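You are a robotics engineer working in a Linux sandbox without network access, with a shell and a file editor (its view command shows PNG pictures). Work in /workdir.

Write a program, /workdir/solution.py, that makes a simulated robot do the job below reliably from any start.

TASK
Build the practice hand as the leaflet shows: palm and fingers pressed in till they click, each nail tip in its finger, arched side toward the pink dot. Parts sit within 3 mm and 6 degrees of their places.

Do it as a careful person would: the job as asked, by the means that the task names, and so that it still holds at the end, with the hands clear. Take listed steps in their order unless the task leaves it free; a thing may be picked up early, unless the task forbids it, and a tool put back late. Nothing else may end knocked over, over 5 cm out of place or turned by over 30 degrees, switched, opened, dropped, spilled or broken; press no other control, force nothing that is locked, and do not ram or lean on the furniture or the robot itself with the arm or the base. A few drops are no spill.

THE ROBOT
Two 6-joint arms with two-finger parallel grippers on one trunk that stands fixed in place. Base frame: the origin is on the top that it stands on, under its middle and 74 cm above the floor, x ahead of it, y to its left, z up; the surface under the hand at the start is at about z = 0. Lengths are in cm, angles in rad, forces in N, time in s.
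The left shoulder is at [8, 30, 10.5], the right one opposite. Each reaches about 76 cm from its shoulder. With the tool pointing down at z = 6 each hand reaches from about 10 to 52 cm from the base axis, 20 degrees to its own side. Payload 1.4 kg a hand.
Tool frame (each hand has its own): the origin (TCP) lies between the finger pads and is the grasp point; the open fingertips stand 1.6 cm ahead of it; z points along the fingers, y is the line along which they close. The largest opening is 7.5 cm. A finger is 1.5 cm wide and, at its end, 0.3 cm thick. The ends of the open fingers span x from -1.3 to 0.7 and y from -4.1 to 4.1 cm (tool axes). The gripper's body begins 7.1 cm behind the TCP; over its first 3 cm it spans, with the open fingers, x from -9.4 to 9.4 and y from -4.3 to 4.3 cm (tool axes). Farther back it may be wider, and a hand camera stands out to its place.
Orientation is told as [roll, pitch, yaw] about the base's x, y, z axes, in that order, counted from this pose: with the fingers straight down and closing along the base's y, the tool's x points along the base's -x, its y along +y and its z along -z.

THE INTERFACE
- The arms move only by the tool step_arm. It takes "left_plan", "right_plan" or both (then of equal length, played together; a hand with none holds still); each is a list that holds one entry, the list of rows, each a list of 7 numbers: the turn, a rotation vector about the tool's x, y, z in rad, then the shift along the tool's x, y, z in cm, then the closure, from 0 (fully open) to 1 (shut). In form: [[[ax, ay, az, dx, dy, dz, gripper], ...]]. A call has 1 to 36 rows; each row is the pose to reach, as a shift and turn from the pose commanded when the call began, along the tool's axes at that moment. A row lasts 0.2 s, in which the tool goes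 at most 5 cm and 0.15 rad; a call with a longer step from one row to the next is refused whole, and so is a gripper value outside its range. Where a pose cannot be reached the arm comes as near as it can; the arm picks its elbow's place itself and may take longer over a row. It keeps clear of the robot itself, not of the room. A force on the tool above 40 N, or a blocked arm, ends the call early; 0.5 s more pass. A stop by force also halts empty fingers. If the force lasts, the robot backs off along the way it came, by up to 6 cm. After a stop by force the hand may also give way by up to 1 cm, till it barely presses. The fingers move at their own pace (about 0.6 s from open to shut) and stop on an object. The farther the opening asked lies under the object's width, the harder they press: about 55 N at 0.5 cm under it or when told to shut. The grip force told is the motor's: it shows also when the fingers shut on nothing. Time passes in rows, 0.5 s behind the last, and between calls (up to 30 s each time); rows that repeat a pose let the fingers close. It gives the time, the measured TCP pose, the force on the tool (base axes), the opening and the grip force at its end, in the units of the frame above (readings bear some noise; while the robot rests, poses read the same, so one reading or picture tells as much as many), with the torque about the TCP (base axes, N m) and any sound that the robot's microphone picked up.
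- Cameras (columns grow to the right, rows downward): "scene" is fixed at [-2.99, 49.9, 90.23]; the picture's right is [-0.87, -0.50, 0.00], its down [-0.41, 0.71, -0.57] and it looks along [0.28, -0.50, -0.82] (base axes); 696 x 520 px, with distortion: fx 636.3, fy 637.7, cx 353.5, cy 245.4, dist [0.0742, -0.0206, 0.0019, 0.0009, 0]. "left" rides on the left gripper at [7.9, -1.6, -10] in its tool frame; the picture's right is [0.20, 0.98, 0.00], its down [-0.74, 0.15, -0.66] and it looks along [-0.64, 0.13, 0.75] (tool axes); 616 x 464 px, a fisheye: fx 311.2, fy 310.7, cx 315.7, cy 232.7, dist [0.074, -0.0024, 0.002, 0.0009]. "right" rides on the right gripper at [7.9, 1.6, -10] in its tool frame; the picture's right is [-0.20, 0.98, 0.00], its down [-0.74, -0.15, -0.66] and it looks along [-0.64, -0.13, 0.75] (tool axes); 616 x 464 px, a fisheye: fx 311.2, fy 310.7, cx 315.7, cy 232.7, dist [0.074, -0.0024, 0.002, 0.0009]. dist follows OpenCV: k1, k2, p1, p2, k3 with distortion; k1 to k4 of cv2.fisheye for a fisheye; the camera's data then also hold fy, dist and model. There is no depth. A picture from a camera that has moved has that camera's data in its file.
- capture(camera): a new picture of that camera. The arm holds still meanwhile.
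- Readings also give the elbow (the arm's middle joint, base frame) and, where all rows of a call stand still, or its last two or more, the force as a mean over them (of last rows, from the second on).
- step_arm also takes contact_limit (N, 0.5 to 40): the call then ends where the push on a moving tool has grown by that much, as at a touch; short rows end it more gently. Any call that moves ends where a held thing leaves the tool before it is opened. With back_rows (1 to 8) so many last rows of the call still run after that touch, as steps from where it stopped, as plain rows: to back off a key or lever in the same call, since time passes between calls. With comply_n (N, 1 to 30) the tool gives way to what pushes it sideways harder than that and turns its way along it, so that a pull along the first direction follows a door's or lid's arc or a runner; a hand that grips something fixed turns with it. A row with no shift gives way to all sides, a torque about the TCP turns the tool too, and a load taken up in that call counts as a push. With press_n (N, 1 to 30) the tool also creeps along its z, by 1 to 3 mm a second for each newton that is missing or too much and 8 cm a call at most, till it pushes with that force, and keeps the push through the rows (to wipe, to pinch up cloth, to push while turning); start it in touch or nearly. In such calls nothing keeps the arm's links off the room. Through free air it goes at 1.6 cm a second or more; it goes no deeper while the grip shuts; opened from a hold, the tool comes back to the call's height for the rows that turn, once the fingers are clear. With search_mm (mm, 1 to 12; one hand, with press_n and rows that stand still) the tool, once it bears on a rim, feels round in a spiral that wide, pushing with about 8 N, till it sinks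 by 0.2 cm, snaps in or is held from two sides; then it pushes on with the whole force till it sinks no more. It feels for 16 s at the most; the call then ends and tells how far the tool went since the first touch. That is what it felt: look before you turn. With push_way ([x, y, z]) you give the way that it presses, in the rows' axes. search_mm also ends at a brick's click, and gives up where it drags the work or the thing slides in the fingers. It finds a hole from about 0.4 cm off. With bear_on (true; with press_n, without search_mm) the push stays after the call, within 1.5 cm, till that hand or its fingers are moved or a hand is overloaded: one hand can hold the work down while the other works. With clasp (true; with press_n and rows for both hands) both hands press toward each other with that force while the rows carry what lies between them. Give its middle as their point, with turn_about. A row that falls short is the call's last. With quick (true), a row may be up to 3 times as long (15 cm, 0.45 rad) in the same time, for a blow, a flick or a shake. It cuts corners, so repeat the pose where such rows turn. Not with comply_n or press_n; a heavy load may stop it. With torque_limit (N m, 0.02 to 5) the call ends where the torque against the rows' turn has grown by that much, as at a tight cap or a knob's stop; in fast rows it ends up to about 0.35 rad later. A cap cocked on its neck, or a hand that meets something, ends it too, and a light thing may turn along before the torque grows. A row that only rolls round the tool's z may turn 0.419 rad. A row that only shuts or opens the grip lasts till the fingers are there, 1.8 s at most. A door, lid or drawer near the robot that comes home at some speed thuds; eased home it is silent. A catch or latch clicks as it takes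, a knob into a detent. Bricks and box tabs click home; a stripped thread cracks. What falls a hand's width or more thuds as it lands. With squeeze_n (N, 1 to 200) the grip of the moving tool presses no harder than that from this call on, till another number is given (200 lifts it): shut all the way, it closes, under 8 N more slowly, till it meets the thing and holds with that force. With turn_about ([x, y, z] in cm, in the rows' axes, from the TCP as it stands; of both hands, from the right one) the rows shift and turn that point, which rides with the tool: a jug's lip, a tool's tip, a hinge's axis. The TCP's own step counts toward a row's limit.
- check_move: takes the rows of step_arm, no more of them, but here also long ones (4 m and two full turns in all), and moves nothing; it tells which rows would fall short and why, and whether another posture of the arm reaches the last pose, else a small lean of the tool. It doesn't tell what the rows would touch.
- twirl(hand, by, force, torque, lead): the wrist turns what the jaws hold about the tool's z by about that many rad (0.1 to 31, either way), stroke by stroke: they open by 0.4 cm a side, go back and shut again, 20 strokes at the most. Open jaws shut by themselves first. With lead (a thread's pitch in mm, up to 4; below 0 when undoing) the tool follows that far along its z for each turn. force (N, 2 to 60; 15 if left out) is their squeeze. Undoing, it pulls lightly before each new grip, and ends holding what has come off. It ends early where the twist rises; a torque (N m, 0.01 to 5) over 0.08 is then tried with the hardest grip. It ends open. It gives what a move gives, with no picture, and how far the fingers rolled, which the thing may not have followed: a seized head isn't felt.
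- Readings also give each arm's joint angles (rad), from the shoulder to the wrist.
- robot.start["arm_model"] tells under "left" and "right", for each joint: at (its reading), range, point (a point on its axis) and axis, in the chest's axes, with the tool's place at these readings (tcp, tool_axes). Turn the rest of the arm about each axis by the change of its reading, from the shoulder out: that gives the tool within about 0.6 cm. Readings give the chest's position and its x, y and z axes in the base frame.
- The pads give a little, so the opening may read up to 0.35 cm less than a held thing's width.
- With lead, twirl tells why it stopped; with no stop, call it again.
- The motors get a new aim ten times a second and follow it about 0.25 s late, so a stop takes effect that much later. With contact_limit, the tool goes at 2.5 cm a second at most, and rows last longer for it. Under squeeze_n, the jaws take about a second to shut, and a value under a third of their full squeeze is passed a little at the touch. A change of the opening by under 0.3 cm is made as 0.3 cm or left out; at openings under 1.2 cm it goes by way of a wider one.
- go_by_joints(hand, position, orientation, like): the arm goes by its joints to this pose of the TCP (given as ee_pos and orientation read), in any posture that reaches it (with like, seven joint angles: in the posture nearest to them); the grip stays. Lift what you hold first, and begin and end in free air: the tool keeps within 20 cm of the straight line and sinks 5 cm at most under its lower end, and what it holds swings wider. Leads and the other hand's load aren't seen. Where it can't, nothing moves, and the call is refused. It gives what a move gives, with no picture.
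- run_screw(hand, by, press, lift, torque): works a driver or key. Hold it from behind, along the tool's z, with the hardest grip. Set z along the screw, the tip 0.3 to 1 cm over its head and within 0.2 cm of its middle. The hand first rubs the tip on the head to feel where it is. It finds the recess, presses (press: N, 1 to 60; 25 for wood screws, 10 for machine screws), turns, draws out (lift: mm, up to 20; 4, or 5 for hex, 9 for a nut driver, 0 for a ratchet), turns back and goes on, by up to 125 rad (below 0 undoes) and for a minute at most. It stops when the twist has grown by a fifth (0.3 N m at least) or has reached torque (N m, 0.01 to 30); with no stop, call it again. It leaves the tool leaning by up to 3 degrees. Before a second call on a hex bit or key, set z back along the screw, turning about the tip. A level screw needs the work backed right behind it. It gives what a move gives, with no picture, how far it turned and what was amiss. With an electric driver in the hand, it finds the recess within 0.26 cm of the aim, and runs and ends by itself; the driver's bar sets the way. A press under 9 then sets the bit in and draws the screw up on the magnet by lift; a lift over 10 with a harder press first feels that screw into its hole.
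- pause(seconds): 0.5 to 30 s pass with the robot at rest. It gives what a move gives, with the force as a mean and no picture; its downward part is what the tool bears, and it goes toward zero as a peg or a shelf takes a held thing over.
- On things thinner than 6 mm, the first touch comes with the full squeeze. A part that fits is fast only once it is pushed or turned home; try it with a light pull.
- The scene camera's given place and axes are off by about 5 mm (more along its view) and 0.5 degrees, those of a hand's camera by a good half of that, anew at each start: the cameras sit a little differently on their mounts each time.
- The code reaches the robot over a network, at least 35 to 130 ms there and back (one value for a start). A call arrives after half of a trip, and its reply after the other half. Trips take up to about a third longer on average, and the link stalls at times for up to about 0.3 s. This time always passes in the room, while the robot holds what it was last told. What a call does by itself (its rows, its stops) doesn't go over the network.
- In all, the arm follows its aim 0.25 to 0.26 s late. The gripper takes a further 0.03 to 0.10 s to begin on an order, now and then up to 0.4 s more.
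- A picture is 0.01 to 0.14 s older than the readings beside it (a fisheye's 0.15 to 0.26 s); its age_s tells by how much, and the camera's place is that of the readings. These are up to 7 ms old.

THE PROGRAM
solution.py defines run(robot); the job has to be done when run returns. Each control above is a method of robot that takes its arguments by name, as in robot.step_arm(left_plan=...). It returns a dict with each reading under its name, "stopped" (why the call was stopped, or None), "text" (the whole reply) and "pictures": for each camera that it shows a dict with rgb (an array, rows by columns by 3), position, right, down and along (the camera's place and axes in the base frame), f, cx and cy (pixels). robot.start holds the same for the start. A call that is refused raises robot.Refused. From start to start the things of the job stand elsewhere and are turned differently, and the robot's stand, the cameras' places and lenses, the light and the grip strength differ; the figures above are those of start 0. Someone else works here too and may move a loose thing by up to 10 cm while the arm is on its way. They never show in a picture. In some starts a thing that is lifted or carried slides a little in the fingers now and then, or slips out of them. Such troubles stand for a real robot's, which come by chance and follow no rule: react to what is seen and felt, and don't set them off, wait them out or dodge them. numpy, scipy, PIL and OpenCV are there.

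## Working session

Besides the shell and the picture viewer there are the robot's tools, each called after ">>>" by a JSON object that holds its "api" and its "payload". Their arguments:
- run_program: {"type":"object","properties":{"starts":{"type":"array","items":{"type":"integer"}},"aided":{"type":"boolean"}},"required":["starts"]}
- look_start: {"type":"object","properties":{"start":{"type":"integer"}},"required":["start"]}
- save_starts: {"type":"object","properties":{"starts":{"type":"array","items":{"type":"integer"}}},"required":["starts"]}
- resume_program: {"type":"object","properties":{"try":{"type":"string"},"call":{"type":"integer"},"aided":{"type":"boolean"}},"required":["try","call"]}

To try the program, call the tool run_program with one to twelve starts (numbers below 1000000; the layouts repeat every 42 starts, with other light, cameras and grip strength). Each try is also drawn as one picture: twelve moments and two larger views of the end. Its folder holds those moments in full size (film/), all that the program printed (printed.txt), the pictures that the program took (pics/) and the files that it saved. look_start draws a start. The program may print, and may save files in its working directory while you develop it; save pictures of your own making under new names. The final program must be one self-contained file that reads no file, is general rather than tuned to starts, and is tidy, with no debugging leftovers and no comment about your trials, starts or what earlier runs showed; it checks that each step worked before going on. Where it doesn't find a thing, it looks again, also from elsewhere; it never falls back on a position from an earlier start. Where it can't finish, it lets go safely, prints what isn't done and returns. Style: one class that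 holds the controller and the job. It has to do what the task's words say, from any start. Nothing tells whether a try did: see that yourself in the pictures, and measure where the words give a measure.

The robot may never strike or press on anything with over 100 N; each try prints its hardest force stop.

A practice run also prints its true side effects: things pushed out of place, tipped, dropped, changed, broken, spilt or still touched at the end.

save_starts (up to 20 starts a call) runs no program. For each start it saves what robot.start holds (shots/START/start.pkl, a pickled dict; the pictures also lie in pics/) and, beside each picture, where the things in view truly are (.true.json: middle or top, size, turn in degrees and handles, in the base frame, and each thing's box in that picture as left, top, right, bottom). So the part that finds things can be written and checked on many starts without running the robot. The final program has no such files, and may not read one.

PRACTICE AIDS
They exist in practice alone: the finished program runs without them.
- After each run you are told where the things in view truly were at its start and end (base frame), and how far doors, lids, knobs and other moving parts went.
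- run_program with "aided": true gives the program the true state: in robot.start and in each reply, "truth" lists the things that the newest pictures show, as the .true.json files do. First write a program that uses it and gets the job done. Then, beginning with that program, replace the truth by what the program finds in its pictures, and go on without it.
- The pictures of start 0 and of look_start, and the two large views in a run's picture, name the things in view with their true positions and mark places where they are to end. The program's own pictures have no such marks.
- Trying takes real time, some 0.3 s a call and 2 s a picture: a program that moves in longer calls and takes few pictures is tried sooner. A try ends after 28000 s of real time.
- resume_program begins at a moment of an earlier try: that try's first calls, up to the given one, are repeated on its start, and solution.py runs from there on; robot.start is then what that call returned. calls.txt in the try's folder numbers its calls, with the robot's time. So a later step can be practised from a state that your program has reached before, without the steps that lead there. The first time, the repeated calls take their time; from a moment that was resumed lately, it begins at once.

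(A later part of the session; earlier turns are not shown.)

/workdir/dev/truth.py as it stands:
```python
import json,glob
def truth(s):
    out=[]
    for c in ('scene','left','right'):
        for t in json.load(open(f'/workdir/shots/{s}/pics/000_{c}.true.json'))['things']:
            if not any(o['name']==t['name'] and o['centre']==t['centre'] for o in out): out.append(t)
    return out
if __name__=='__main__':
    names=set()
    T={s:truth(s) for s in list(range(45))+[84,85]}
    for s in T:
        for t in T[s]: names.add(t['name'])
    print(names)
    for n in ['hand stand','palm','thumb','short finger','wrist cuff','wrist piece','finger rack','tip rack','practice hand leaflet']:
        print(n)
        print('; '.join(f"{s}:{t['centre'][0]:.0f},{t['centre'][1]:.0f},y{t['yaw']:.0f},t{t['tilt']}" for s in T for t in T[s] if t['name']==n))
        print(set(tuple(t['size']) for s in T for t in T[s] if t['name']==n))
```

```bash
cd /workdir/dev; cat p60_plan.py p70_hands.py; cat dev.py lib.py sl.py build.py
```

```text
    # ------------------------------------------------------------ choosing grips

    @staticmethod
    def pushing(arm, q, point, force):
        """How far the aims have to lie beyond the joints for the tool to bear on a point with a force (N)."""
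        _, points, axes = chain(arm.name, q)
        return (np.cross(axes, point[..., None, :] - points) * force).sum(-1) / 100 / STIFFNESS

    def passing_costs(self, arm, tools, holds, ignore):
        """For each hold: how awkward its row of tool poses is for an arm; infinite if one can't be reached."""
        q = self.joints_for(arm, tools)
        slack, costs = margin(q).min(-1), np.full(len(q), np.inf)
        openings = np.array([hold.opening for hold in holds])
        for opening in np.unique(openings[slack > 0.04]):
            k = np.flatnonzero((slack > 0.04) & (openings == opening))
            gaps = self.room(arm, q[k], ignore, opening, NOBODY).min(-1)
            costs[k] = np.where(gaps > 0.02, 0.05 / slack[k] + 0.1 / (abs(gaps) + 0.08), np.inf)
        return costs

    def pick_costs(self, arm, part, holds):
        tools = self.where(part) @ np.array([hold.T for hold in holds])
        tools = np.stack([tools @ shift(0, 0, -4), tools @ shift(0, 0, -1.5), tools, shift(0, 0, 2.5) @ tools], 1)
        return self.passing_costs(arm, tools, holds, [part])

    def seat_pose(self, part):
        return self.where(self.things[SEATS[part.name].base]) @ SEATS[part.name].T

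    def place_costs(self, arm, part, holds):
        """The cost of seating a part with each hold (rows) in each of its like turns (columns)."""
        place, seat, costs = SEATS[part.name], self.seat_pose(part), []
        for turned in part.kind.turns:
            held = turned @ np.array([hold.T for hold in holds])
            tools = seat @ np.stack([shift(0, -1.5, place.depth + 2.3) @ held, shift(0, 0, place.depth) @ held, held,
                                     held @ shift(0, 0, -1.5), held @ shift(0, 0, -3.5)], 1)
            cost = self.passing_costs(arm, tools, holds, [part]) + 0.8 * np.arccos(np.clip(-held[:, 2, 2], -1, 1)) ** 2
            if place.clicks:
                q = self.joints_for(arm, tools[:, 2])
                cost += 6 * np.maximum(-margin(q + self.pushing(arm, q, seat[:3, 3], -30 * Z)), 0)
            costs.append(cost)
        return np.transpose(costs)

    def choose_pick(self, part):
        """The arm and the hold to take a part with; it is handed over where no one hold does for both ends."""
        holds, choices = part.kind.holds, []
        own = np.array([hold.cost for hold in holds])
        picks = {hand: self.pick_costs(arm, part, holds) + own for hand, arm in self.arms.items()}
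        for hand, arm in self.arms.items():
            k = np.flatnonzero(np.isfinite(picks[hand]))
            if len(k):
                costs = picks[hand][k] + self.place_costs(arm, part, [holds[i] for i in k]).min(1)
                choices.append((costs.min(), arm, holds[k[costs.argmin()]]))
        if choices and min(choice[0] for choice in choices) > HANDOVER_COST + 1.5:
            for hand, arm in self.arms.items():
                passing = self.plan_handover(arm, part, holds, picks[hand])
                if passing:
                    choices.append((passing.cost, arm, passing.given))
        cost, arm, hold = min(choices, key=lambda choice: choice[0], default=(np.inf, None, None))
        return SimpleNamespace(part=part, cost=cost, arm=arm, hold=hold)

    def plan_handover(self, giver, part, holds, costs):
        """Two holds that leave each other room, and a place in the air where both arms reach them."""
        taker, takes = self.other(giver), part.kind.holds
        onward = np.minimum(self.place_costs(taker, part, takes).min(1), 3 * HANDOVER_COST) + [hold.cost for hold in takes]

        def shortlist(arm, holds, costs, opened):
            order = np.argsort(costs + self.rng.uniform(0, 1, len(costs)))[:45]
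            order = order[np.isfinite(costs[order])]
            return order, [carried(holds[k].T, gripper_balls(arm.name, holds[k].opening if opened else holds[k].width))
                           for k in order]

        gives, given_balls = shortlist(giver, holds, costs, True)
        taken, taken_balls = shortlist(taker, takes, onward, True)
        pairs = []
        for i, a in zip(gives, given_balls):
            b = np.array(taken_balls)[:, :, None]
            gaps = (norm(b[..., :3] - a[:, :3]) - b[..., 3] - a[:, 3]).min((1, 2))
            pairs += [(costs[i] + onward[j] + 0.4 / gap, i, j) for j, gap in zip(taken, gaps) if gap > 0.3]
        for cost, i, j in sorted(pairs)[:10]:
            place = self.meeting_place(giver, part, holds[i], takes[j])
            if place is not None:
                return SimpleNamespace(cost=cost + HANDOVER_COST, given=holds[i], taken=takes[j], place=place)
        return None

    def meeting_place(self, giver, part, given, taken):
        taker, count = self.other(giver), 3000
        places = pose(Rotation.random(count, self.rng).as_matrix(), self.rng.uniform([20, -15, 14], [42, 18, 36], (count, 3)))
        back = np.array([np.eye(4), shift(0, 0, -5)])
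        give = self.joints_for(giver, places[:, None] @ given.T @ back)
        take = self.joints_for(taker, places[:, None] @ taken.T @ back)
        slack = np.minimum(margin(give), margin(take)).min(1)
        k = np.argsort(-slack)[:60]
        k = k[slack[k] > 0.1]
        if not len(k):
            return None
        a, b = self.arm_balls(giver, give[k, 0])[:, JAW_BALLS:, None], self.arm_balls(taker, take[k, 0])[:, None, -14:]
        c, d = self.arm_balls(taker, take[k, 0])[:, JAW_BALLS:, None], self.arm_balls(giver, give[k, 0])[:, None, -14:]
        gaps = np.min([(norm(a[..., :3] - b[..., :3]) - a[..., 3] - b[..., 3]).min((1, 2)),
                       (norm(c[..., :3] - d[..., :3]) - c[..., 3] - d[..., 3]).min((1, 2)),
                       self.room(giver, give[k], [part], None, NOBODY).min(1),
                       self.room(taker, take[k], [part], None, NOBODY).min(1),
                       gap_to_prisms(np.c_[places[k, :3, 3], np.full(len(k), 8.0)][:, None], self.obstacles(giver, [part]))], 0)
        merit = np.where(gaps > 2.5, np.minimum(slack[k], 0.4) - 0.01 * places[k, 2, 3], -np.inf)
        return places[k[merit.argmax()]] if np.isfinite(merit.max()) else None

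    # ------------------------------------------------------------ taking and handing over

    def close_in(self, arm, part, hold):
        """Brings open jaws round a part, by sight."""
        def tool(back=0.0):
            return self.where(part) @ hold.T @ shift(0, 0, -back)

        about = [thing for thing in self.family(part) if thing is not part]
        eyes = [arm, part.parent] if self.is_arm(part.parent) else [arm]
        self.set_jaws(arm, hold.opening)
        self.travel(arm, self.joints_for(arm, tool(4)), [self.joints_for(arm, tool())])
        if not self.study(eyes, part, about, SLIGHT):
            raise Trouble(f"the {part.name} isn't where it was")
        trim = np.zeros(3)
        for _ in range(3):
            self.glide(arm, shift(*trim) @ tool(2.5), shift(*trim) @ tool())
            self.settle()
            miss = self.where(arm)[:3, 3] - tool()[:3, 3]
            print('   close_in miss', miss @ tool()[:3, :3] * 10, 'z %.1f' % (miss[2] * 10))  # DEV
            if abs(miss[2]) < 0.1 and norm(miss) < 0.2:
                break
            trim -= 0.8 * miss

    def grasp(self, arm, part, hold):
        T = inv(self.where(arm)) @ self.where(part)
        self.set_jaws(arm, 0)
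        self.settle()
        print('   grasp width', arm.opening, hold.width)  # DEV
        if not hold.width - 0.7 < arm.opening < hold.width + 0.4:
            self.release(arm, hold.opening)
            raise Trouble(f"the jaws didn't close on the {part.name}")
        self.put(part, arm, shift(0, -app(T, hold.point)[1], 0) @ T, IN_HAND)
        arm.held, arm.hold = part, hold

    def release(self, arm, opening):
        """Opens the jaws and draws them back."""
        self.set_jaws(arm, opening)
        arm.held = arm.hold = None
        self.glide(arm, self.where(arm) @ shift(0, 0, -4))

    def pick(self, arm, part, hold):
        self.close_in(arm, part, hold)
        self.grasp(arm, part, hold)
        self.glide(arm, shift(0, 0, 1.6) @ self.where(arm), pace=0.1)
        self.glide(arm, shift(0, 0, 2) @ self.where(arm))
        self.study([arm], part, [], IN_HAND)

    def present_hold(self, arm):
        return SimpleNamespace(**dict(vars(arm.hold), T=inv(arm.held.T)))

    def hand_over(self, giver):
        part, taker, hold = giver.held, self.other(giver), self.present_hold(giver)
        plan = self.plan_handover(giver, part, [hold], np.zeros(1))
        if plan is None:
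            raise Trouble(f"no way to hand the {part.name} over")
        self.travel(giver, self.joints_for(giver, plan.place @ hold.T))
        self.close_in(taker, part, plan.taken)
        self.grasp(taker, part, plan.taken)
        self.release(giver, hold.opening)
        self.study([taker, giver], part, [], IN_HAND)

    # ------------------------------------------------------------ seating

    def run_up(self, arm, top, held, room):
        """A joint motion to lead into a downward stroke, so that no joint sticks or turns back in it."""
        ends = self.joints_for(arm, top @ np.array([np.eye(4), shift(0, 0, -1)]) @ held)
        offsets = self.rng.uniform([-room, -0.8, 1.0, -0.04, -0.04, -0.06], [room, 0, 1.8, 0.04, 0.04, 0.06], (600, 6))
        runs, slope = ends[0] - self.joints_for(arm, top @ nudge(offsets) @ held), ends[1] - ends[0]
        along = np.where(abs(slope) > 0.003, runs * np.sign(slope), abs(runs))
        return runs[np.argmax(np.minimum(along / [0.012, 0.02, 0.02, 0.02, 0.02, 0.02], 1).sum(1))]

    def peck(self, arm, tools, run):
        """One smooth stroke through two tool poses, after drawing back by the run-up."""
        lag = np.where(run > 0, arm.lag[1], arm.lag[0])
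        top, bottom = self.joints_for(arm, tools, lag)
        back = np.linspace(arm.q, top, 3)[1:].tolist() + np.linspace(top, top - run, 4)[1:].tolist()
        rows = np.vstack([back, top - run, np.linspace(top - run, top, 7)[1:], np.linspace(top, bottom, 5)[1:], bottom])
        arm.lead = np.clip(arm.aim - arm.q, *arm.lag)
        aims = self.led(arm, rows[:6])
        return self.play({arm.name: np.vstack([aims, rows[6:] + lag])})

    def offset(self, part):
        return twist(inv(self.seat_pose(part)) @ self.where(part))

    def enter(self, arm, part, eyes):
        """Pecks at a seat till the part is in its mouth, correcting by sight after each stroke."""
        place, trim = SEATS[part.name], np.zeros(6)
        about = self.family(self.things[place.base])
        mouth = shift(0, 0, place.depth)
        run = self.run_up(arm, self.seat_pose(part) @ mouth, inv(part.T), 0.25)
        for attempt in range(14):
            heights = (0.7, 0.3) if attempt == 0 else (0.25, -0.65)
            frames = self.seat_pose(part) @ mouth @ pose(None, np.outer(heights, Z))
            self.peck(arm, frames @ nudge(trim) @ inv(part.T), run)
            self.settle()
            miss = twist(inv(frames[1]) @ self.where(part))
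            self.recognise([self.capture(eye.name) for eye in eyes], part, about, IN_HAND)
            offset = self.offset(part)
            print('   peck', attempt, 'miss', fmt(miss), 'off', fmt(offset - mouth[2, 3] * np.eye(6)[2]))  # DEV
            if offset[2] < place.depth - 0.25:
                return
            trim -= 0.7 * miss * ([1, 1, 1, 1, 1, 1] if attempt == 0 else [1, 1, 0, 0, 0, 0.5])
        raise Trouble(f"the {part.name} doesn't go into its place")

    def press(self, arm, part):
        seat = self.seat_pose(part)
        q = self.joints_for(arm, shift(0, 0, -self.offset(part)[2]) @ self.where(arm))
        for force in (5, 10, 15, 20, 25, 30, 35, 42):
            aim = q + self.pushing(arm, q, seat[:3, 3], -force * Z)
            self.play({arm.name: np.vstack([np.linspace(arm.aim, aim, 4)[1:], aim])})
            print('   press', force, 'off', fmt(self.offset(part)), self.reply[arm.name + '_wrist_force'], self.reply['stopped'])  # DEV
            if "click" in self.reply["text"] or self.reply["stopped"]:
                break
        self.play({arm.name: np.vstack([np.linspace(arm.aim, q, 5)[1:], q])})

    def insert(self, arm):
        part, other = arm.held, self.other(arm)
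        place = SEATS[part.name]
        base = self.things[place.base]
        turned = part.kind.turns[self.place_costs(arm, part, [self.present_hold(arm)]).argmin()]
        self.put(part, arm, part.T @ inv(turned), IN_HAND)

        def tool(height, front=0.0):
            return self.seat_pose(part) @ shift(0, -front, height) @ inv(part.T)

        way = self.joints_for(arm, np.array([tool(place.depth + 2.3, 1.5), tool(place.depth), tool(0), tool(0) @ shift(0, 0, -4)]))
        self.travel(arm, way[0], way)
        mouth = self.seat_pose(part) @ shift(0, 0, place.depth)
        points = app(mouth, np.stack(grid([-0.6, 0.6], [-0.5], [0.1, 0.8, 1.5]), -1))
        own = unit((tool(place.depth) @ self.cameras[arm.name].T)[:3, 3] - mouth[:3, 3])
        self.watch(other, points, (11, 20), (0.15, 0.9), [part], self.arm_balls(arm, way).reshape(-1, 4),
                   lambda ways: norm(np.cross(ways, own)) - 0.5 * ways @ mouth[:3, 1])
        eyes = [arm, other]
        self.study(eyes, part, self.family(base), IN_HAND)
        self.glide(arm, tool(place.depth + 1.5))
        self.enter(arm, part, eyes)
        self.glide(arm, tool(-0.3), pace=0.12)
        self.study(eyes, part, self.family(base), IN_HAND)
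        print('   down', fmt(self.offset(part)))  # DEV
        if place.clicks:
            self.press(arm, part)
        opening = arm.hold.opening
        self.put(part, base, place.T @ nudge(self.offset(part)), IN_HAND)
        self.release(arm, opening)
        self.study(eyes, part, self.family(base), IN_HAND)
        print('   released', fmt(self.offset(part)))  # DEV
        self.put(part, base, place.T, IN_SEAT)

    def mount(self, part):
        for attempt in range(4):
            try:
                if not (self.is_found(part) and (part.parent or part).sure):
                    self.locate(part)
                choice = self.choose_pick(part)
                print('pick', part.name, choice.arm.name, '%.1f' % choice.cost, 'tool z', choice.hold.T[:3, 2], 'y', choice.hold.T[:3, 1])  # DEV
                self.pick(choice.arm, part, choice.hold)
                break
            except Trouble as trouble:
                print('TROUBLE', trouble)  # DEV
                (part.parent or part).sure = False
        for _ in range(3):
            arm = part.parent
            if np.isfinite(self.place_costs(arm, part, [self.present_hold(arm)]).min()):
                return self.insert(arm)
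            self.hand_over(arm)
from lib import *
from truth import truth
def truth_things(tr):
    "name -> world pose, in my frames"
    out={}; R=lambda t:rz(t['yaw']*d2r); med=[]
    for t in tr:
        n=t['name']; c=np.array(t['centre'],float); flat=pose(R(t),[c[0],c[1],0])
        if n=='hand stand': out['stand']=flat
        elif 'leaflet' in n: out['leaflet']=flat@shift(0,-9.65,0)
        elif 'rack' in n or n=='wrist piece': out[n]=flat
        elif n=='wrist cuff': out['cuff']=flat
        elif n=='palm': out[n]=pose(R(t)@rx(1.655),c)@shift(1.3,0,-4)
        elif n=='thumb': out[n]=pose(R(t)@rx(86*d2r)@rz(.18),c)@shift(.55,0,-2.2)
        elif n=='short finger': out[n]=pose(R(t)@rx(-np.pi/2),c)@shift(0,0,-2.2)
        elif 'nail' in n and 'tip rack' not in out: out['tip rack']=flat@shift(-3.4*(list(NAIL_TONES).index(n.split()[0])-2),0,0)
    return out
class Counter:
    def __init__(s,robot,n=0): s.r=robot; s.n=n; s.start=robot.start; s.Refused=robot.Refused
    def __getattr__(s,k):
        f=getattr(s.r,k)
        def g(**kw):
            s.n+=1; r=f(**kw)
            new={x:r[x] for x in r if x not in s.start and x not in('truth','pictures','text','taken') and 'mean' not in x and 'joints allow' not in x}
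            if new or r.get('stopped'): print('      !',s.n,k,r.get('stopped'),new)
            return r
        return g
class Dev(HandBuilder):
    n=0
    def save_pic(s,pic,tag,**kw):
        d={k:v for k,v in pic.items() if k not in('soft','items','balls')}; cam=s.cameras[pic['name']]
        d.update(tag=tag,eye=s.where(cam),mount=cam.T,gains=s.gains[pic['name']],arms={h:dict(q=a.q,aim=a.aim,opening=a.opening,T=s.where(a)) for h,a in s.arms.items()},things={t.name:s.where(t) for t in s.found()},time=s.reply['time'],**kw)
        pickle.dump(d,open(f'p{s.n:03d}.pkl','wb')); s.n+=1
    shots=0
    def seen(s,pics,fit,body,attempt):
        q=s.quality(fit,body); s.shots+=1
        print(f'      look {s.shots} {body.name[:6]} q{q:.2f} try{attempt} strain {fit.strain:.0f}',' '.join(f'{i.pic["name"][0]}:{i.body.name[:4]}{i.score*100:.0f}/{i.count}' for i in fit.items if i.count>15))
        ims=[]
        for p in pics:
            c=project(p,app(inv(s.where(s.cameras[p['name']]))@s.where(body),body.kind.mesh.corners)); m=(c.max(0)+c.min(0))/2; r=max((c.max(0)-c.min(0)).max()*0.6,55)
            m=np.clip(m,r if r<230 else 230,[616-min(r,230),464-min(r,230)])
            ims.append(draw(p,fit.items,400,np.r_[m-r,m+r],f'{s.shots} {p["name"]}',rad=10))
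        cv2.imwrite(f'l{s.shots:03d}.jpg',sheet(ims,2))
    def overlay(s,pic,text):
        s.shots+=1; items=[i for i in s.stage(pic) if not s.is_arm(i.body)]; cv2.imwrite(f'l{s.shots:03d}.jpg',draw(pic,items,616,[0,0,616,464],f'{s.shots} {text}',rad=8))
    def searched(s,pic,things,finds):
        s.overlay(pic,'search'); out=[]
        for t in things:
            f=sorted([x[:2] for x in finds if x[2] is t])[::-1]
            if f: out.append(t.name[:5]+('+' if t.T is not None else '-')+','.join('%.1f/%.0f'%(a,b*100) for a,b in f[:2]))
        print(f'      search {s.shots}',' '.join(out))
    def leaflet_seen(s,pic,best):
        t=s.things['leaflet']; t.T=best[1]; s.overlay(pic,'leaflet'); t.T=None; print(f'      leaflet {s.shots} {best[0]:.2f}')
    def compare(s,tr):
        W=truth_things(tr); out=[]
        for n,t in s.things.items():
            if t.parent is not None: continue
            if t.T is None: out.append(n[:5]+':LOST')
            elif n in W:
                c=t.kind.mesh.corners.mean(0); out.append('%s:%.1f,%.0f'%(n[:5],norm(app(t.T,c)-app(W[n],c)),min(norm(rlog((inv(W[n])@t.T@M)[:3,:3])) for M in t.kind.turns)/d2r))
        print('errors',' '.join(out))
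    def from_truth(s,tr):
        W=truth_things(tr)
        s.unseen=[]
        for n,k in KINDS.items():
            if n in W: s.lay(s.things[n],W[n],0.3,0.04)
        for n,(rack,T) in RACKED.items():
            if rack in W: s.put(s.things[n],s.things[rack],T,IN_SEAT)
    def checkpoint(s,tag):
        d={k:v for k,v in vars(s).items() if k!='robot'}; d['calls']=s.robot.n; pickle.dump(d,open(f'c_{tag.replace(" ","_")}.pkl','wb')); print(f'== checkpoint {tag}: call {s.robot.n} t={s.reply["time"]:.0f}')
    @classmethod
    def restore(c,robot,run,tag):
        s=c.__new__(c); d=pickle.load(open(rundir(run)+f'/c_{tag.replace(" ","_")}.pkl','rb')); s.robot=Counter(robot,d.pop('calls')); vars(s).update(d)
        for t in s.things.values(): t.kind=KINDS[t.name]
        return s
def start_no(): return int(os.getcwd().split('start')[-1])
import os; os.environ["OMP_NUM_THREADS"]=os.environ["OPENBLAS_NUM_THREADS"]="1"
# dev: everything of the final program plus helpers
import glob,pickle,time,sys,os
import linecache
_src=''.join(open(f).read() for f in sorted(glob.glob('/workdir/dev/p[0-9][0-9]_*.py')))
linecache.cache['all']=(len(_src),None,_src.splitlines(True),'all'); exec(compile(_src,'all','exec'))
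np.set_printoptions(precision=3,suppress=True,linewidth=200)
NS=SimpleNamespace; d2r=np.pi/180
def rundir(run): return sorted(glob.glob(f'/workdir/runs/{run}*'))[0]
def load(run,i): return pickle.load(open(rundir(run)+f'/p{i:03d}.pkl','rb'))
def sheet(ims,cols):
    h=max(i.shape[0] for i in ims); w=max(i.shape[1] for i in ims); rows=-(-len(ims)//cols); S=np.zeros((rows*h,cols*w,3),np.uint8)
    for k,i in enumerate(ims): S[k//cols*h:k//cols*h+i.shape[0],k%cols*w:k%cols*w+i.shape[1]]=i
    return S
def show(ims,cols,name='a'): cv2.imwrite(f'/workdir/out/{name}.png',sheet(ims,cols))
def draw(pic,items=(),size=400,box=None,text='',pad=12,dots=True,rad=12):
    im=(255*(pic['rgb'][:,:,::-1]/255.)**0.75).astype(np.uint8); P=[]
    for it in items:
        if it.pic is not pic and it.pic['rgb'] is not pic['rgb']: continue
        if hasattr(it,'points') and len(it.points.point): P.append((project(pic,app(it.T,it.points.local)),misfit(it,0.8)[1]))
        elif not hasattr(it,'points'):
            p=seen_outline(it,2.5); P.append((p.pixel,np.full(len(p.pixel),-1)))
    if box is None:
        uv=np.vstack([p for p,_ in P]) if P and sum(len(p) for p,_ in P) else np.array([[0,0],[im.shape[1],im.shape[0]]]); box=np.r_[uv.min(0)-pad,uv.max(0)+pad]
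    box=np.clip(np.array(box).astype(int),0,[im.shape[1],im.shape[0]]*2); sc=size/max(box[2]-box[0],box[3]-box[1],1)
    im=cv2.resize(im[box[1]:box[3],box[0]:box[2]],None,fx=sc,fy=sc,interpolation=cv2.INTER_CUBIC)
    for uv,w in P if dots else ():
        for p,a in zip(uv,w): cv2.circle(im,tuple(np.rint(((p-box[:2]+.5)*sc-.5)*16).astype(int)),rad,(0,255,0) if a>0.5 else (0,0,255) if a>=0 else (255,255,0),-1,cv2.LINE_AA,4)
    im=im[::-1,::-1].copy() if pic['model']=='fisheye' else im
    cv2.putText(im,text,(3,14),0,0.45,(0,255,255),1); return im
def fmt(x): return '(%5.1f %5.1f %5.1f|%4.1f %4.1f %4.1f)'%(*(x[:3]*10),*(x[3:]/d2r))
def camera_pose(pic):
    return pose(rexp(rlog(np.transpose([pic["right"], pic["down"], pic["along"]]))), pic["position"])


from lib import *
# sl.py run cols n n n  -> sheet of look pictures
show([cv2.imread(rundir(sys.argv[1])+f'/l{int(n):03d}.jpg') for n in sys.argv[3:]],int(sys.argv[2]))
import glob,os
def source(): return ''.join(open(f).read() for f in sorted(glob.glob('/workdir/dev/p[0-9][0-9]_*.py')))
if __name__=='__main__':
    open('/workdir/solution.py','w').write(source())
```

```bash
cd /workdir; cut -c1-230 runs/016_start5/printed.txt | sed "s/'hardest press of base, trunk or arm so far'/HP/" | grep -v "^      ! .* None {HP: '46 N', 'stops so far': [0-9']*}" | head -230
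```

```text
      search 1 
      search 2 
      search 3 
      search 4 
      search 5 
      search 6 stand+2.1/73,2.1/72
   cal left 0.83 3
   cal left 0.79 5
   cal left 0.81 1
   cal left 0.78 6
   cal left 0.79 0
   cal right 0.81 6
   cal right 0.77 2
   cal right 0.82 2
   cal right 0.76 2
   cal right 0.77 1
      leaflet 7 1.93
      search 8 finge+2.2/71,2.2/71 tip r-1.8/51,1.8/51
      search 9 wrist+1.9/62,1.9/61 palm-1.4/47,1.2/42 thumb-1.7/47,1.7/49 short-1.9/54,1.9/54
      search 10 
      search 11 palm-2.0/79,1.4/46 thumb+2.4/78,2.0/55 short-2.1/60,2.1/61
      search 12 tip r+2.2/78,2.2/78
      search 13 palm-1.7/44,1.7/44 short-1.7/50,1.6/48
      search 14 palm-2.2/74,1.4/44 short-1.8/50,1.8/49
      search 15 palm-2.1/77,2.1/77 short-1.7/51,1.7/50
      search 16 
      search 17 short+2.0/67,2.0/69
      search 18 
      search 19 
      search 20 
      search 21 palm-1.8/51,1.8/51
      search 22 
      search 23 
      search 24 
      search 25 palm-1.5/56,1.5/55
      search 26 cuff+1.9/66,1.9/65 palm-2.3/80,1.4/40
      search 27 palm-2.0/73,1.9/73
      search 28 
      search 29 
      search 30 
      search 31 
      search 32 
      search 33 palm-1.7/47,1.7/47
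      ! 157 step_arm stopped in row 18 (left hand): the arm was blocked (forearm on something outside); the commanded pose is now the measured one {'the left forearm leant on something, up to 46 N': '', 'hardest press of base, tru
      ! 158 go_by_joints None {'the left forearm leant on something, up to 6 N': '', HP: '46 N', 'stops so far': 1}
      search 34 
      search 35 
errors stand:1.2,1 finge:1.0,1 tip r:1.0,2 cuff:1.5,0 wrist:15.7,96 palm:LOST thumb:1.5,1 short:2.7,179
== checkpoint begin: call 165 t=410
      search 36 cuff+2.0/70,2.0/70
      look 37 cuff q0.70 try0 strain 3 l:cuff72/221
pick cuff left 0.8 tool z [ 0.259  0.    -0.966] y [0. 1. 0.]
      look 38 cuff q0.78 try0 strain 11 l:cuff80/213
   close_in miss [-9.24   1.023  0.321] z 2.1
      ! 176 step_arm None {'left hand out of reach, approached as far as the arm can': "row 7 (row 7: the arm would meet the robot's body; short by 0.6 cm and 0.017 rad)", HP: '46 N', 'sto
   close_in miss [-19.469   0.063 -20.67 ] z 25.0
      ! 179 step_arm None {'left hand out of reach, approached as far as the arm can': "row 4 (row 4: the arm would meet the robot's body; short by 0.7 cm and 0.017 rad)", HP: '46 N', 'sto
   close_in miss [-21.866  -0.08  -19.104] z 24.1
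   grasp width 0.0 4.76
TROUBLE the jaws didn't close on the cuff
      search 39 cuff+2.4/77,2.4/77
      look 40 cuff q0.78 try0 strain 2 l:cuff80/209
pick cuff left 0.8 tool z [-0.259  0.    -0.966] y [ 0. -1.  0.]
      look 41 cuff q0.78 try0 strain 2 l:cuff80/212
      ! 193 step_arm None {'left hand out of reach, approached as far as the arm can': "row 4 (row 4: the arm would meet the robot's body; short by 0.4 cm and 0.0 rad)", HP: '46 N', 'stops
   close_in miss [-11.892   1.173 -28.753] z 30.9
      ! 196 step_arm None {'left hand out of reach, approached as far as the arm can': "row 4 (row 4: the arm would meet the robot's body; short by 0.7 cm and 0.0 rad)", HP: '46 N', 'stops
   close_in miss [-17.63    0.645 -17.4  ] z 21.4
      ! 199 step_arm None {'left hand out of reach, approached as far as the arm can': "row 5 (row 5: the arm would meet the robot's body; short by 0.5 cm and 0.0 rad)", HP: '46 N', 'stops
   close_in miss [-16.077  -0.769  -2.797] z 6.9
   grasp width 4.21 4.76
      look 42 cuff q0.80 try0 strain 0 l:cuff82/264
      look 43 cuff q0.77 try0 strain 5 l:stan84/186 l:cuff79/264
      look 44 cuff q0.76 try0 strain 1 l:stan85/176 l:cuff78/262
   peck 0 miss ( -2.0   0.1  -1.0| 0.1  0.3 -0.4) off ( -1.8   0.0   2.0|-0.2  0.0  0.0)
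      look 45 cuff q0.75 try0 strain 7 l:stan84/181 l:cuff77/261
   peck 1 miss ( -0.1   0.3   0.9|-0.2 -0.1  0.0) off (  0.2  -0.1  -5.8|-0.3  0.9  0.1)
      look 46 cuff q0.74 try0 strain 3 l:stan75/336 l:cuff76/218
   down (  1.0   0.0  -0.9| 0.1  0.1 -0.0)
      look 47 cuff q0.75 try0 strain 3 l:stan77/349 l:cuff78/189
   released ( -0.7   0.1   0.3| 1.7 -0.6 -1.0)
== checkpoint cuff: call 229 t=503
      search 48 wrist-1.6/45,1.6/44
      search 49 wrist-1.6/50,1.6/47
      search 50 wrist-1.8/55,1.8/54
      search 51 wrist+1.9/60,1.9/59
      search 52 wrist-1.7/54,1.7/51
      search 53 wrist+2.5/82,2.5/82
      search 54 wrist+2.6/83,2.6/82
      look 55 wrist  q0.83 try0 strain 1 r:wris85/213
pick wrist piece left 0.6 tool z [ 0.  0. -1.] y [ 0. -1.  0.]
      look 56 wrist  q0.82 try0 strain 2 l:wris84/208
   close_in miss [ 0.814 -0.951 -2.727] z 2.7
   close_in miss [ 1.36  -0.278 -0.523] z 0.5
   grasp width 3.91 4.02
      look 57 wrist  q0.80 try0 strain 1 l:wris82/238
      look 58 wrist  q0.78 try0 strain 11 l:stan82/218 l:cuff75/114 l:wris80/237
      look 59 wrist  q0.79 try0 strain 8 l:stan85/220 l:cuff71/118 l:wris81/237
   peck 0 miss (  1.4   1.8  -6.7| 0.2  0.8  0.1) off (  0.9   0.5  -3.8| 0.0  0.9 -0.2)
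      look 60 wrist  q0.78 try0 strain 11 l:stan78/315 l:cuff75/127 l:wris80/190
   down (  1.0   0.5  -1.6|-0.0 -0.4 -0.2)
      look 61 wrist  q0.79 try0 strain 14 l:stan81/290 l:cuff73/115 l:wris81/187
   released (  0.8   0.5  -1.9| 0.5 -0.9  0.2)
== checkpoint wrist piece: call 284 t=605
      search 62 
      search 63 
      search 64 palm+2.5/79,2.5/79
      search 65 palm+2.5/81,2.5/80
      look 66 palm q0.80 try0 strain 0 l:palm82/359
pick palm right 3.1 tool z [ 0. -1.  0.] y [-1.  0.  0.]
      look 67 palm q0.78 try0 strain 6 r:palm79/262
   close_in miss [-14.275  -3.443 -11.304] z 12.4
   close_in miss [-2.834  3.545  3.86 ] z -3.6
   close_in miss [-1.644 -0.231 -0.209] z 0.3
   grasp width 5.91 5.85
      look 68 palm q0.77 try0 strain 1 r:palm79/311
      look 69 palm q0.76 try0 strain 4 l:palm75/375 r:palm78/313
   close_in miss [-0.713  0.003  0.351] z -0.7
   grasp width 3.14 3.0
      look 70 palm q0.77 try0 strain 2 l:palm75/358 r:palm81/299
      look 71 palm q0.76 try0 strain 17 l:stan85/137 l:wris81/18 l:palm75/358 r:stan76/204 r:cuff75/99 r:wris77/144 r:palm81/145
      look 72 palm q0.75 try0 strain 14 l:stan83/154 l:cuff71/37 l:wris75/25 l:palm75/359 r:stan76/179 r:cuff77/99 r:wris79/139 r:palm77/171
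   peck 0 miss ( -2.8  -0.1  -2.7|-0.2  1.0 -0.2) off ( -2.6  -0.7   0.3|-0.3  0.9 -0.3)
      look 73 palm q0.76 try0 strain 15 l:stan82/164 l:cuff67/40 l:wris85/22 l:palm75/359 r:stan79/167 r:cuff80/99 r:wris83/107 r:palm79/212
   peck 1 miss ( -0.5   0.5  -6.9| 0.1  0.9  0.0) off ( -0.3   0.0 -13.9| 0.1  0.9 -0.0)
      look 74 palm q0.74 try0 strain 19 l:stan81/170 l:cuff68/40 l:palm74/359 r:stan77/167 r:cuff77/99 r:wris82/93 r:palm76/240
   down (  0.0  -0.2   1.5| 0.1 -0.2  0.1)
   press 5 off ( -0.0  -0.3   1.6|-0.0 -0.5  0.2) [-1.4, 2.8, 3.3] None
   press 10 off ( -0.3   0.2   1.2|-0.3 -0.5  0.2) [-1.3, 2.4, 8.7] None
   press 15 off ( -0.4  -1.4   0.7|-0.3 -0.4 -0.0) [-1.2, 2.3, 12.6] None
      ! 353 step_arm None {'heard': 'snap', HP: '46 N', 'stops so far': 1}
   press 20 off ( -0.2  -1.7  -0.6|-0.4 -0.3 -0.0) [-1.6, 1.4, 16.2] None
   press 25 off ( -1.1  -2.0  -1.3|-0.5 -0.2 -0.0) [-0.2, 1.6, 20.3] None
   press 30 off ( -3.5  -2.2  -6.4|-0.5  0.8 -0.1) [-0.1, 1.6, 25.1] None
   press 35 off ( -4.2  -2.5  -6.5|-0.5  1.0 -0.1) [-1.4, 1.3, 27.0] None
   press 42 off ( -3.9  -3.2  -6.9|-0.6  0.9 -0.1) [-1.3, 1.5, 33.6] None
      look 75 palm q0.74 try0 strain 7 l:stan84/155 l:cuff74/34 l:palm75/381 r:stan76/168 r:cuff77/99 r:wris76/89 r:palm73/316
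   released ( -0.3  -0.4   0.5|-0.0 -0.1  0.2)
== checkpoint palm: call 363 t=753
```

```bash
cd /workdir; cut -c1-230 runs/016_start27/printed.txt | head -230; cat runs/016_start5/calls.txt | sed -n 150,160p | cut -c1-300; ls runs/016_start5 runs/016_start5/film | head -40
```

```text
      search 1 stand+2.6/83,2.6/83
   cal left 0.84 3
   cal left 0.79 3
   cal left 0.76 3
   cal left 0.79 1
   cal left 0.78 0
   cal right 0.84 1
   cal right 0.78 2
   cal right 0.78 1
   cal right 0.83 5
   cal right 0.78 1
      leaflet 2 1.91
      search 3 tip r+1.8/66,1.8/64
      search 4 wrist-1.8/52,1.7/50 palm+2.4/81,1.5/42 thumb-1.7/46,1.7/48 short-1.7/47,1.7/46
      search 5 finge+2.3/79,2.2/80
      search 6 cuff+2.3/74,2.3/74 wrist+2.5/81,2.5/81 thumb+2.2/73,2.2/73 short+2.1/64,2.1/65
errors stand:0.4,0 leafl:0.5,0 finge:0.2,0 tip r:0.3,0 cuff:0.3,1 wrist:0.5,1 palm:0.7,0 thumb:0.4,6 short:0.5,42
== checkpoint begin: call 54 t=107
      search 7 cuff+2.4/78,2.4/79
      look 8 cuff q0.79 try0 strain 4 l:cuff81/229
pick cuff left 0.8 tool z [ 0.259  0.    -0.966] y [0. 1. 0.]
      look 9 cuff q0.77 try0 strain 4 l:cuff80/204
   close_in miss [ 0.504 -1.73  -1.169] z 1.0
   close_in miss [-0.946  1.313 -0.271] z 0.5
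   grasp width 4.65 4.76
      look 10 cuff q0.74 try0 strain 0 l:cuff76/222
      look 11 cuff q0.79 try0 strain 2 l:stan82/225 l:cuff81/217
      look 12 cuff q0.78 try0 strain 3 l:stan81/220 l:cuff81/217
   peck 0 miss (  1.1   0.3   0.2| 0.3  0.1 -0.1) off (  1.8   0.1   3.2| 0.2  0.0 -0.2)
      look 13 cuff q0.79 try0 strain 2 l:stan82/231 l:cuff81/217
   peck 1 miss ( -0.2  -0.3   0.3|-0.0 -0.2 -0.0) off (  0.1  -0.4  -6.3|-0.1 -0.1  0.1)
      look 14 cuff q0.76 try0 strain 11 l:stan75/377 l:cuff79/183
   down (  0.0  -0.2  -0.4| 0.5 -1.4 -0.7)
      look 15 cuff q0.77 try0 strain 1 l:stan77/342 l:cuff79/181
   released ( -0.8  -0.2   0.3| 2.4 -1.0 -2.6)
== checkpoint cuff: call 93 t=172
      search 16 wrist+2.5/82,2.5/82
      look 17 wrist  q0.82 try0 strain 0 l:wris84/225
pick wrist piece left 0.9 tool z [-0.5    0.    -0.866] y [0. 1. 0.]
      look 18 wrist  q0.82 try0 strain 1 l:wris85/164
   close_in miss [0.322 0.372 0.178] z 0.0
   grasp width 3.91 4.02
      look 19 wrist  q0.77 try0 strain 1 l:wris80/217
      look 20 wrist  q0.74 try0 strain 10 l:stan84/125 l:cuff83/40 l:wris76/205 r:stan75/292 r:cuff78/140 r:wris74/145
      look 21 wrist  q0.75 try0 strain 9 l:stan84/165 l:cuff85/26 l:wris75/205 r:stan77/279 r:cuff77/143 r:wris79/142
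   peck 0 miss ( -1.3   0.2  -2.0|-0.0  0.3  0.2) off ( -1.6   0.1   1.2|-0.1  0.4  0.9)
      look 22 wrist  q0.77 try0 strain 10 l:stan83/190 l:cuff85/22 l:wris78/218 r:stan75/267 r:cuff81/128 r:wris79/142
   peck 1 miss (  0.4  -0.4   0.6|-0.0  0.2 -0.0) off (  0.1   0.1  -6.1| 0.7  0.3 -0.1)
      look 23 wrist  q0.77 try0 strain 20 l:stan78/289 l:cuff84/32 l:wris78/164 r:stan74/238 r:cuff78/83 r:wris81/120
   down ( -0.2   0.2  -0.1| 0.8 -0.4 -0.0)
      look 24 wrist  q0.79 try0 strain 26 l:stan85/274 l:cuff83/67 l:wris82/142 r:stan76/242 r:cuff80/78 r:wris80/145
   released (  0.4   0.0  -0.3| 0.8 -0.2  0.8)
== checkpoint wrist piece: call 132 t=242
      search 25 palm+2.5/80,2.4/80
      look 26 palm q0.80 try0 strain 3 l:palm81/309
pick palm left 3.1 tool z [ 0.    -0.966  0.259] y [-1.  0.  0.]
      look 27 palm q0.80 try0 strain 4 l:palm81/251
   close_in miss [ 0.117 -1.412 -0.267] z 0.3
   grasp width 0.0 5.85
TROUBLE the jaws didn't close on the palm
      search 28 palm+2.2/73,1.9/62
      look 29 palm q0.72 try0 strain 2 l:palm74/234
pick palm right 3.2 tool z [ 0. -1.  0.] y [-1.  0.  0.]
      look 30 palm q0.79 try0 strain 9 r:palm81/301
   close_in miss [-1.956  1.905 -1.354] z 1.5
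   close_in miss [1.622 1.79  3.833] z -4.0
   close_in miss [-2.202 -1.965 -3.028] z 3.2
   grasp width 0.0 5.85
TROUBLE the jaws didn't close on the palm
      search 31 palm+2.5/80,2.5/80
      look 32 palm q0.80 try0 strain 1 l:palm81/357
pick palm left 3.1 tool z [ 0.    -0.866  0.5  ] y [-1.  0.  0.]
      look 33 palm q0.79 try0 strain 3 l:palm80/325
   close_in miss [-0.002 -0.746 -0.453] z 0.4
   grasp width 0.0 5.85
TROUBLE the jaws didn't close on the palm
      search 34 palm+2.4/81,1.9/62
      look 35 palm q0.81 try0 strain 0 l:palm83/241
pick palm right 3.2 tool z [ 0. -1.  0.] y [-1.  0.  0.]
      look 36 palm q0.79 try0 strain 3 r:palm81/305
   close_in miss [-2.289 -1.035 -0.722] z 0.9
   close_in miss [ 0.406 -0.123  0.303] z -0.3
      ! 192 step_arm stopped in row 2 (right hand): the held thing left the tool; the commanded pose is now the measured one {'stopped in row 2 (right hand)': 'the held thing left the tool; the commanded pose is now the measured o
   grasp width 0.0 5.85
TROUBLE the jaws didn't close on the palm
Traceback (most recent call last):
  File "solution.py", line 6, in run
    s.mount(s.things[n]); s.checkpoint(n)
    ~~~~~~~^^^^^^^^^^^^^
  File "all", line 1786, in mount
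    if np.isfinite(self.place_costs(arm, part, [self.present_hold(arm)]).min()):
                                                ~~~~~~~~~~~~~~~~~^^^^^
  File "all", line 1672, in present_hold
    return SimpleNamespace(**dict(vars(arm.hold), T=inv(arm.held.T)))
                                       ^^^^^^^^
AttributeError: 'NoneType' object has no attribute 'hold'
150 371.1 s pause
151 371.2 s capture
152 379.6 s step_arm
153 380.6 s step_arm
154 381.8 s pause
155 381.9 s capture
156 388.9 s step_arm
157 392.9 s step_arm
158 393.8 s go_by_joints
159 397.6 s step_arm
160 403.1 s step_arm
runs/016_start5:
c_begin.pkl
c_cuff.pkl
c_palm.pkl
c_wrist_piece.pkl
calls.txt
film
film.png
l001.jpg
l002.jpg
l003.jpg
l004.jpg
l005.jpg
l006.jpg
l007.jpg
l008.jpg
l009.jpg
l010.jpg
l011.jpg
l012.jpg
l013.jpg
l014.jpg
l015.jpg
l016.jpg
l017.jpg
l018.jpg
l019.jpg
l020.jpg
l021.jpg
l022.jpg
l023.jpg
l024.jpg
l025.jpg
l026.jpg
l027.jpg
l028.jpg
l029.jpg
l030.jpg
l031.jpg
l032.jpg
```

```bash
cd /workdir/dev; python -c "
from dev import *
for s in (5,27):
    print(s)
    for t in truth(s): print('  ',t['name'],t['centre'],t.get('size'),t['yaw'])
"; python sl.py 016_start5 3 11 14 15 26 27 33
```

```text
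5
   wrist cuff [4.1, 11.6, 0.5] [6.4, 4.8, 1.0] 76.0
   wrist piece [10.9, -7.1, 1.5] [5.6, 4.0, 3.0] -6.0
   yellow nail tip [36.3, -20.6, 2.2] [1.2, 0.3, 3.5] -19.0
   purple nail tip [49.2, -25.0, 2.2] [1.2, 0.3, 3.5] -19.0
   teal nail tip [39.5, -21.7, 2.2] [1.2, 0.3, 3.5] -19.0
   blue nail tip [46.0, -23.9, 2.2] [1.2, 0.3, 3.5] -19.0
   red nail tip [42.7, -22.8, 2.2] [1.2, 0.3, 3.5] -19.0
   palm [14.7, 7.4, 1.7] [11.6, 4.0, 8.0] 30.0
   long finger [53.4, -19.5, 5.3] [1.8, 1.8, 9.4] -52.0
   medium finger [45.6, -9.6, 4.8] [1.8, 1.8, 8.3] -52.0
   medium finger [50.8, -16.2, 4.8] [1.8, 1.8, 8.3] -52.0
   short finger [61.7, -12.8, 0.9] [1.8, 1.8, 6.8] 105.0
   thumb [46.6, 6.7, 0.9] [2.9, 1.8, 6.8] -142.0
   tip rack [42.7, -22.8, 0.7] [17.6, 4.0, 1.3] -19.0
   finger rack [48.2, -12.9, 0.9] [21.6, 4.8, 1.8] -52.0
   hand stand [29.0, 0.7, 3.8] [12.4, 12.4, 7.5] -45.0
27
   wrist cuff [37.2, 24.9, 0.5] [6.4, 4.8, 1.0] 23.0
   wrist piece [17.1, 27.8, 1.5] [5.6, 4.0, 3.0] 66.0
   yellow nail tip [23.0, -8.4, 2.2] [1.2, 0.3, 3.5] -83.0
   purple nail tip [24.7, -21.9, 2.2] [1.2, 0.3, 3.5] -83.0
   teal nail tip [23.5, -11.8, 2.2] [1.2, 0.3, 3.5] -83.0
   blue nail tip [24.3, -18.5, 2.2] [1.2, 0.3, 3.5] -83.0
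   red nail tip [23.9, -15.2, 2.2] [1.2, 0.3, 3.5] -83.0
   palm [15.6, 10.0, 1.7] [11.6, 4.0, 8.0] -34.0
   long finger [39.2, -25.8, 5.3] [1.8, 1.8, 9.4] -94.0
   medium finger [40.0, -13.2, 4.8] [1.8, 1.8, 8.3] -94.0
   medium finger [39.4, -21.6, 4.8] [1.8, 1.8, 8.3] -94.0
   short finger [30.9, -17.5, 0.9] [1.8, 1.8, 6.8] -147.0
   thumb [35.0, -2.9, 0.9] [2.9, 1.8, 6.8] -103.0
   finger rack [39.7, -17.4, 0.9] [21.6, 4.8, 1.8] -94.0
   practice hand leaflet [62.6, -23.4, 13.3] [42.0, 19.3, 26.5] -85.0
   hand stand [31.0, 10.0, 3.8] [12.4, 12.4, 7.5] -90.0
```

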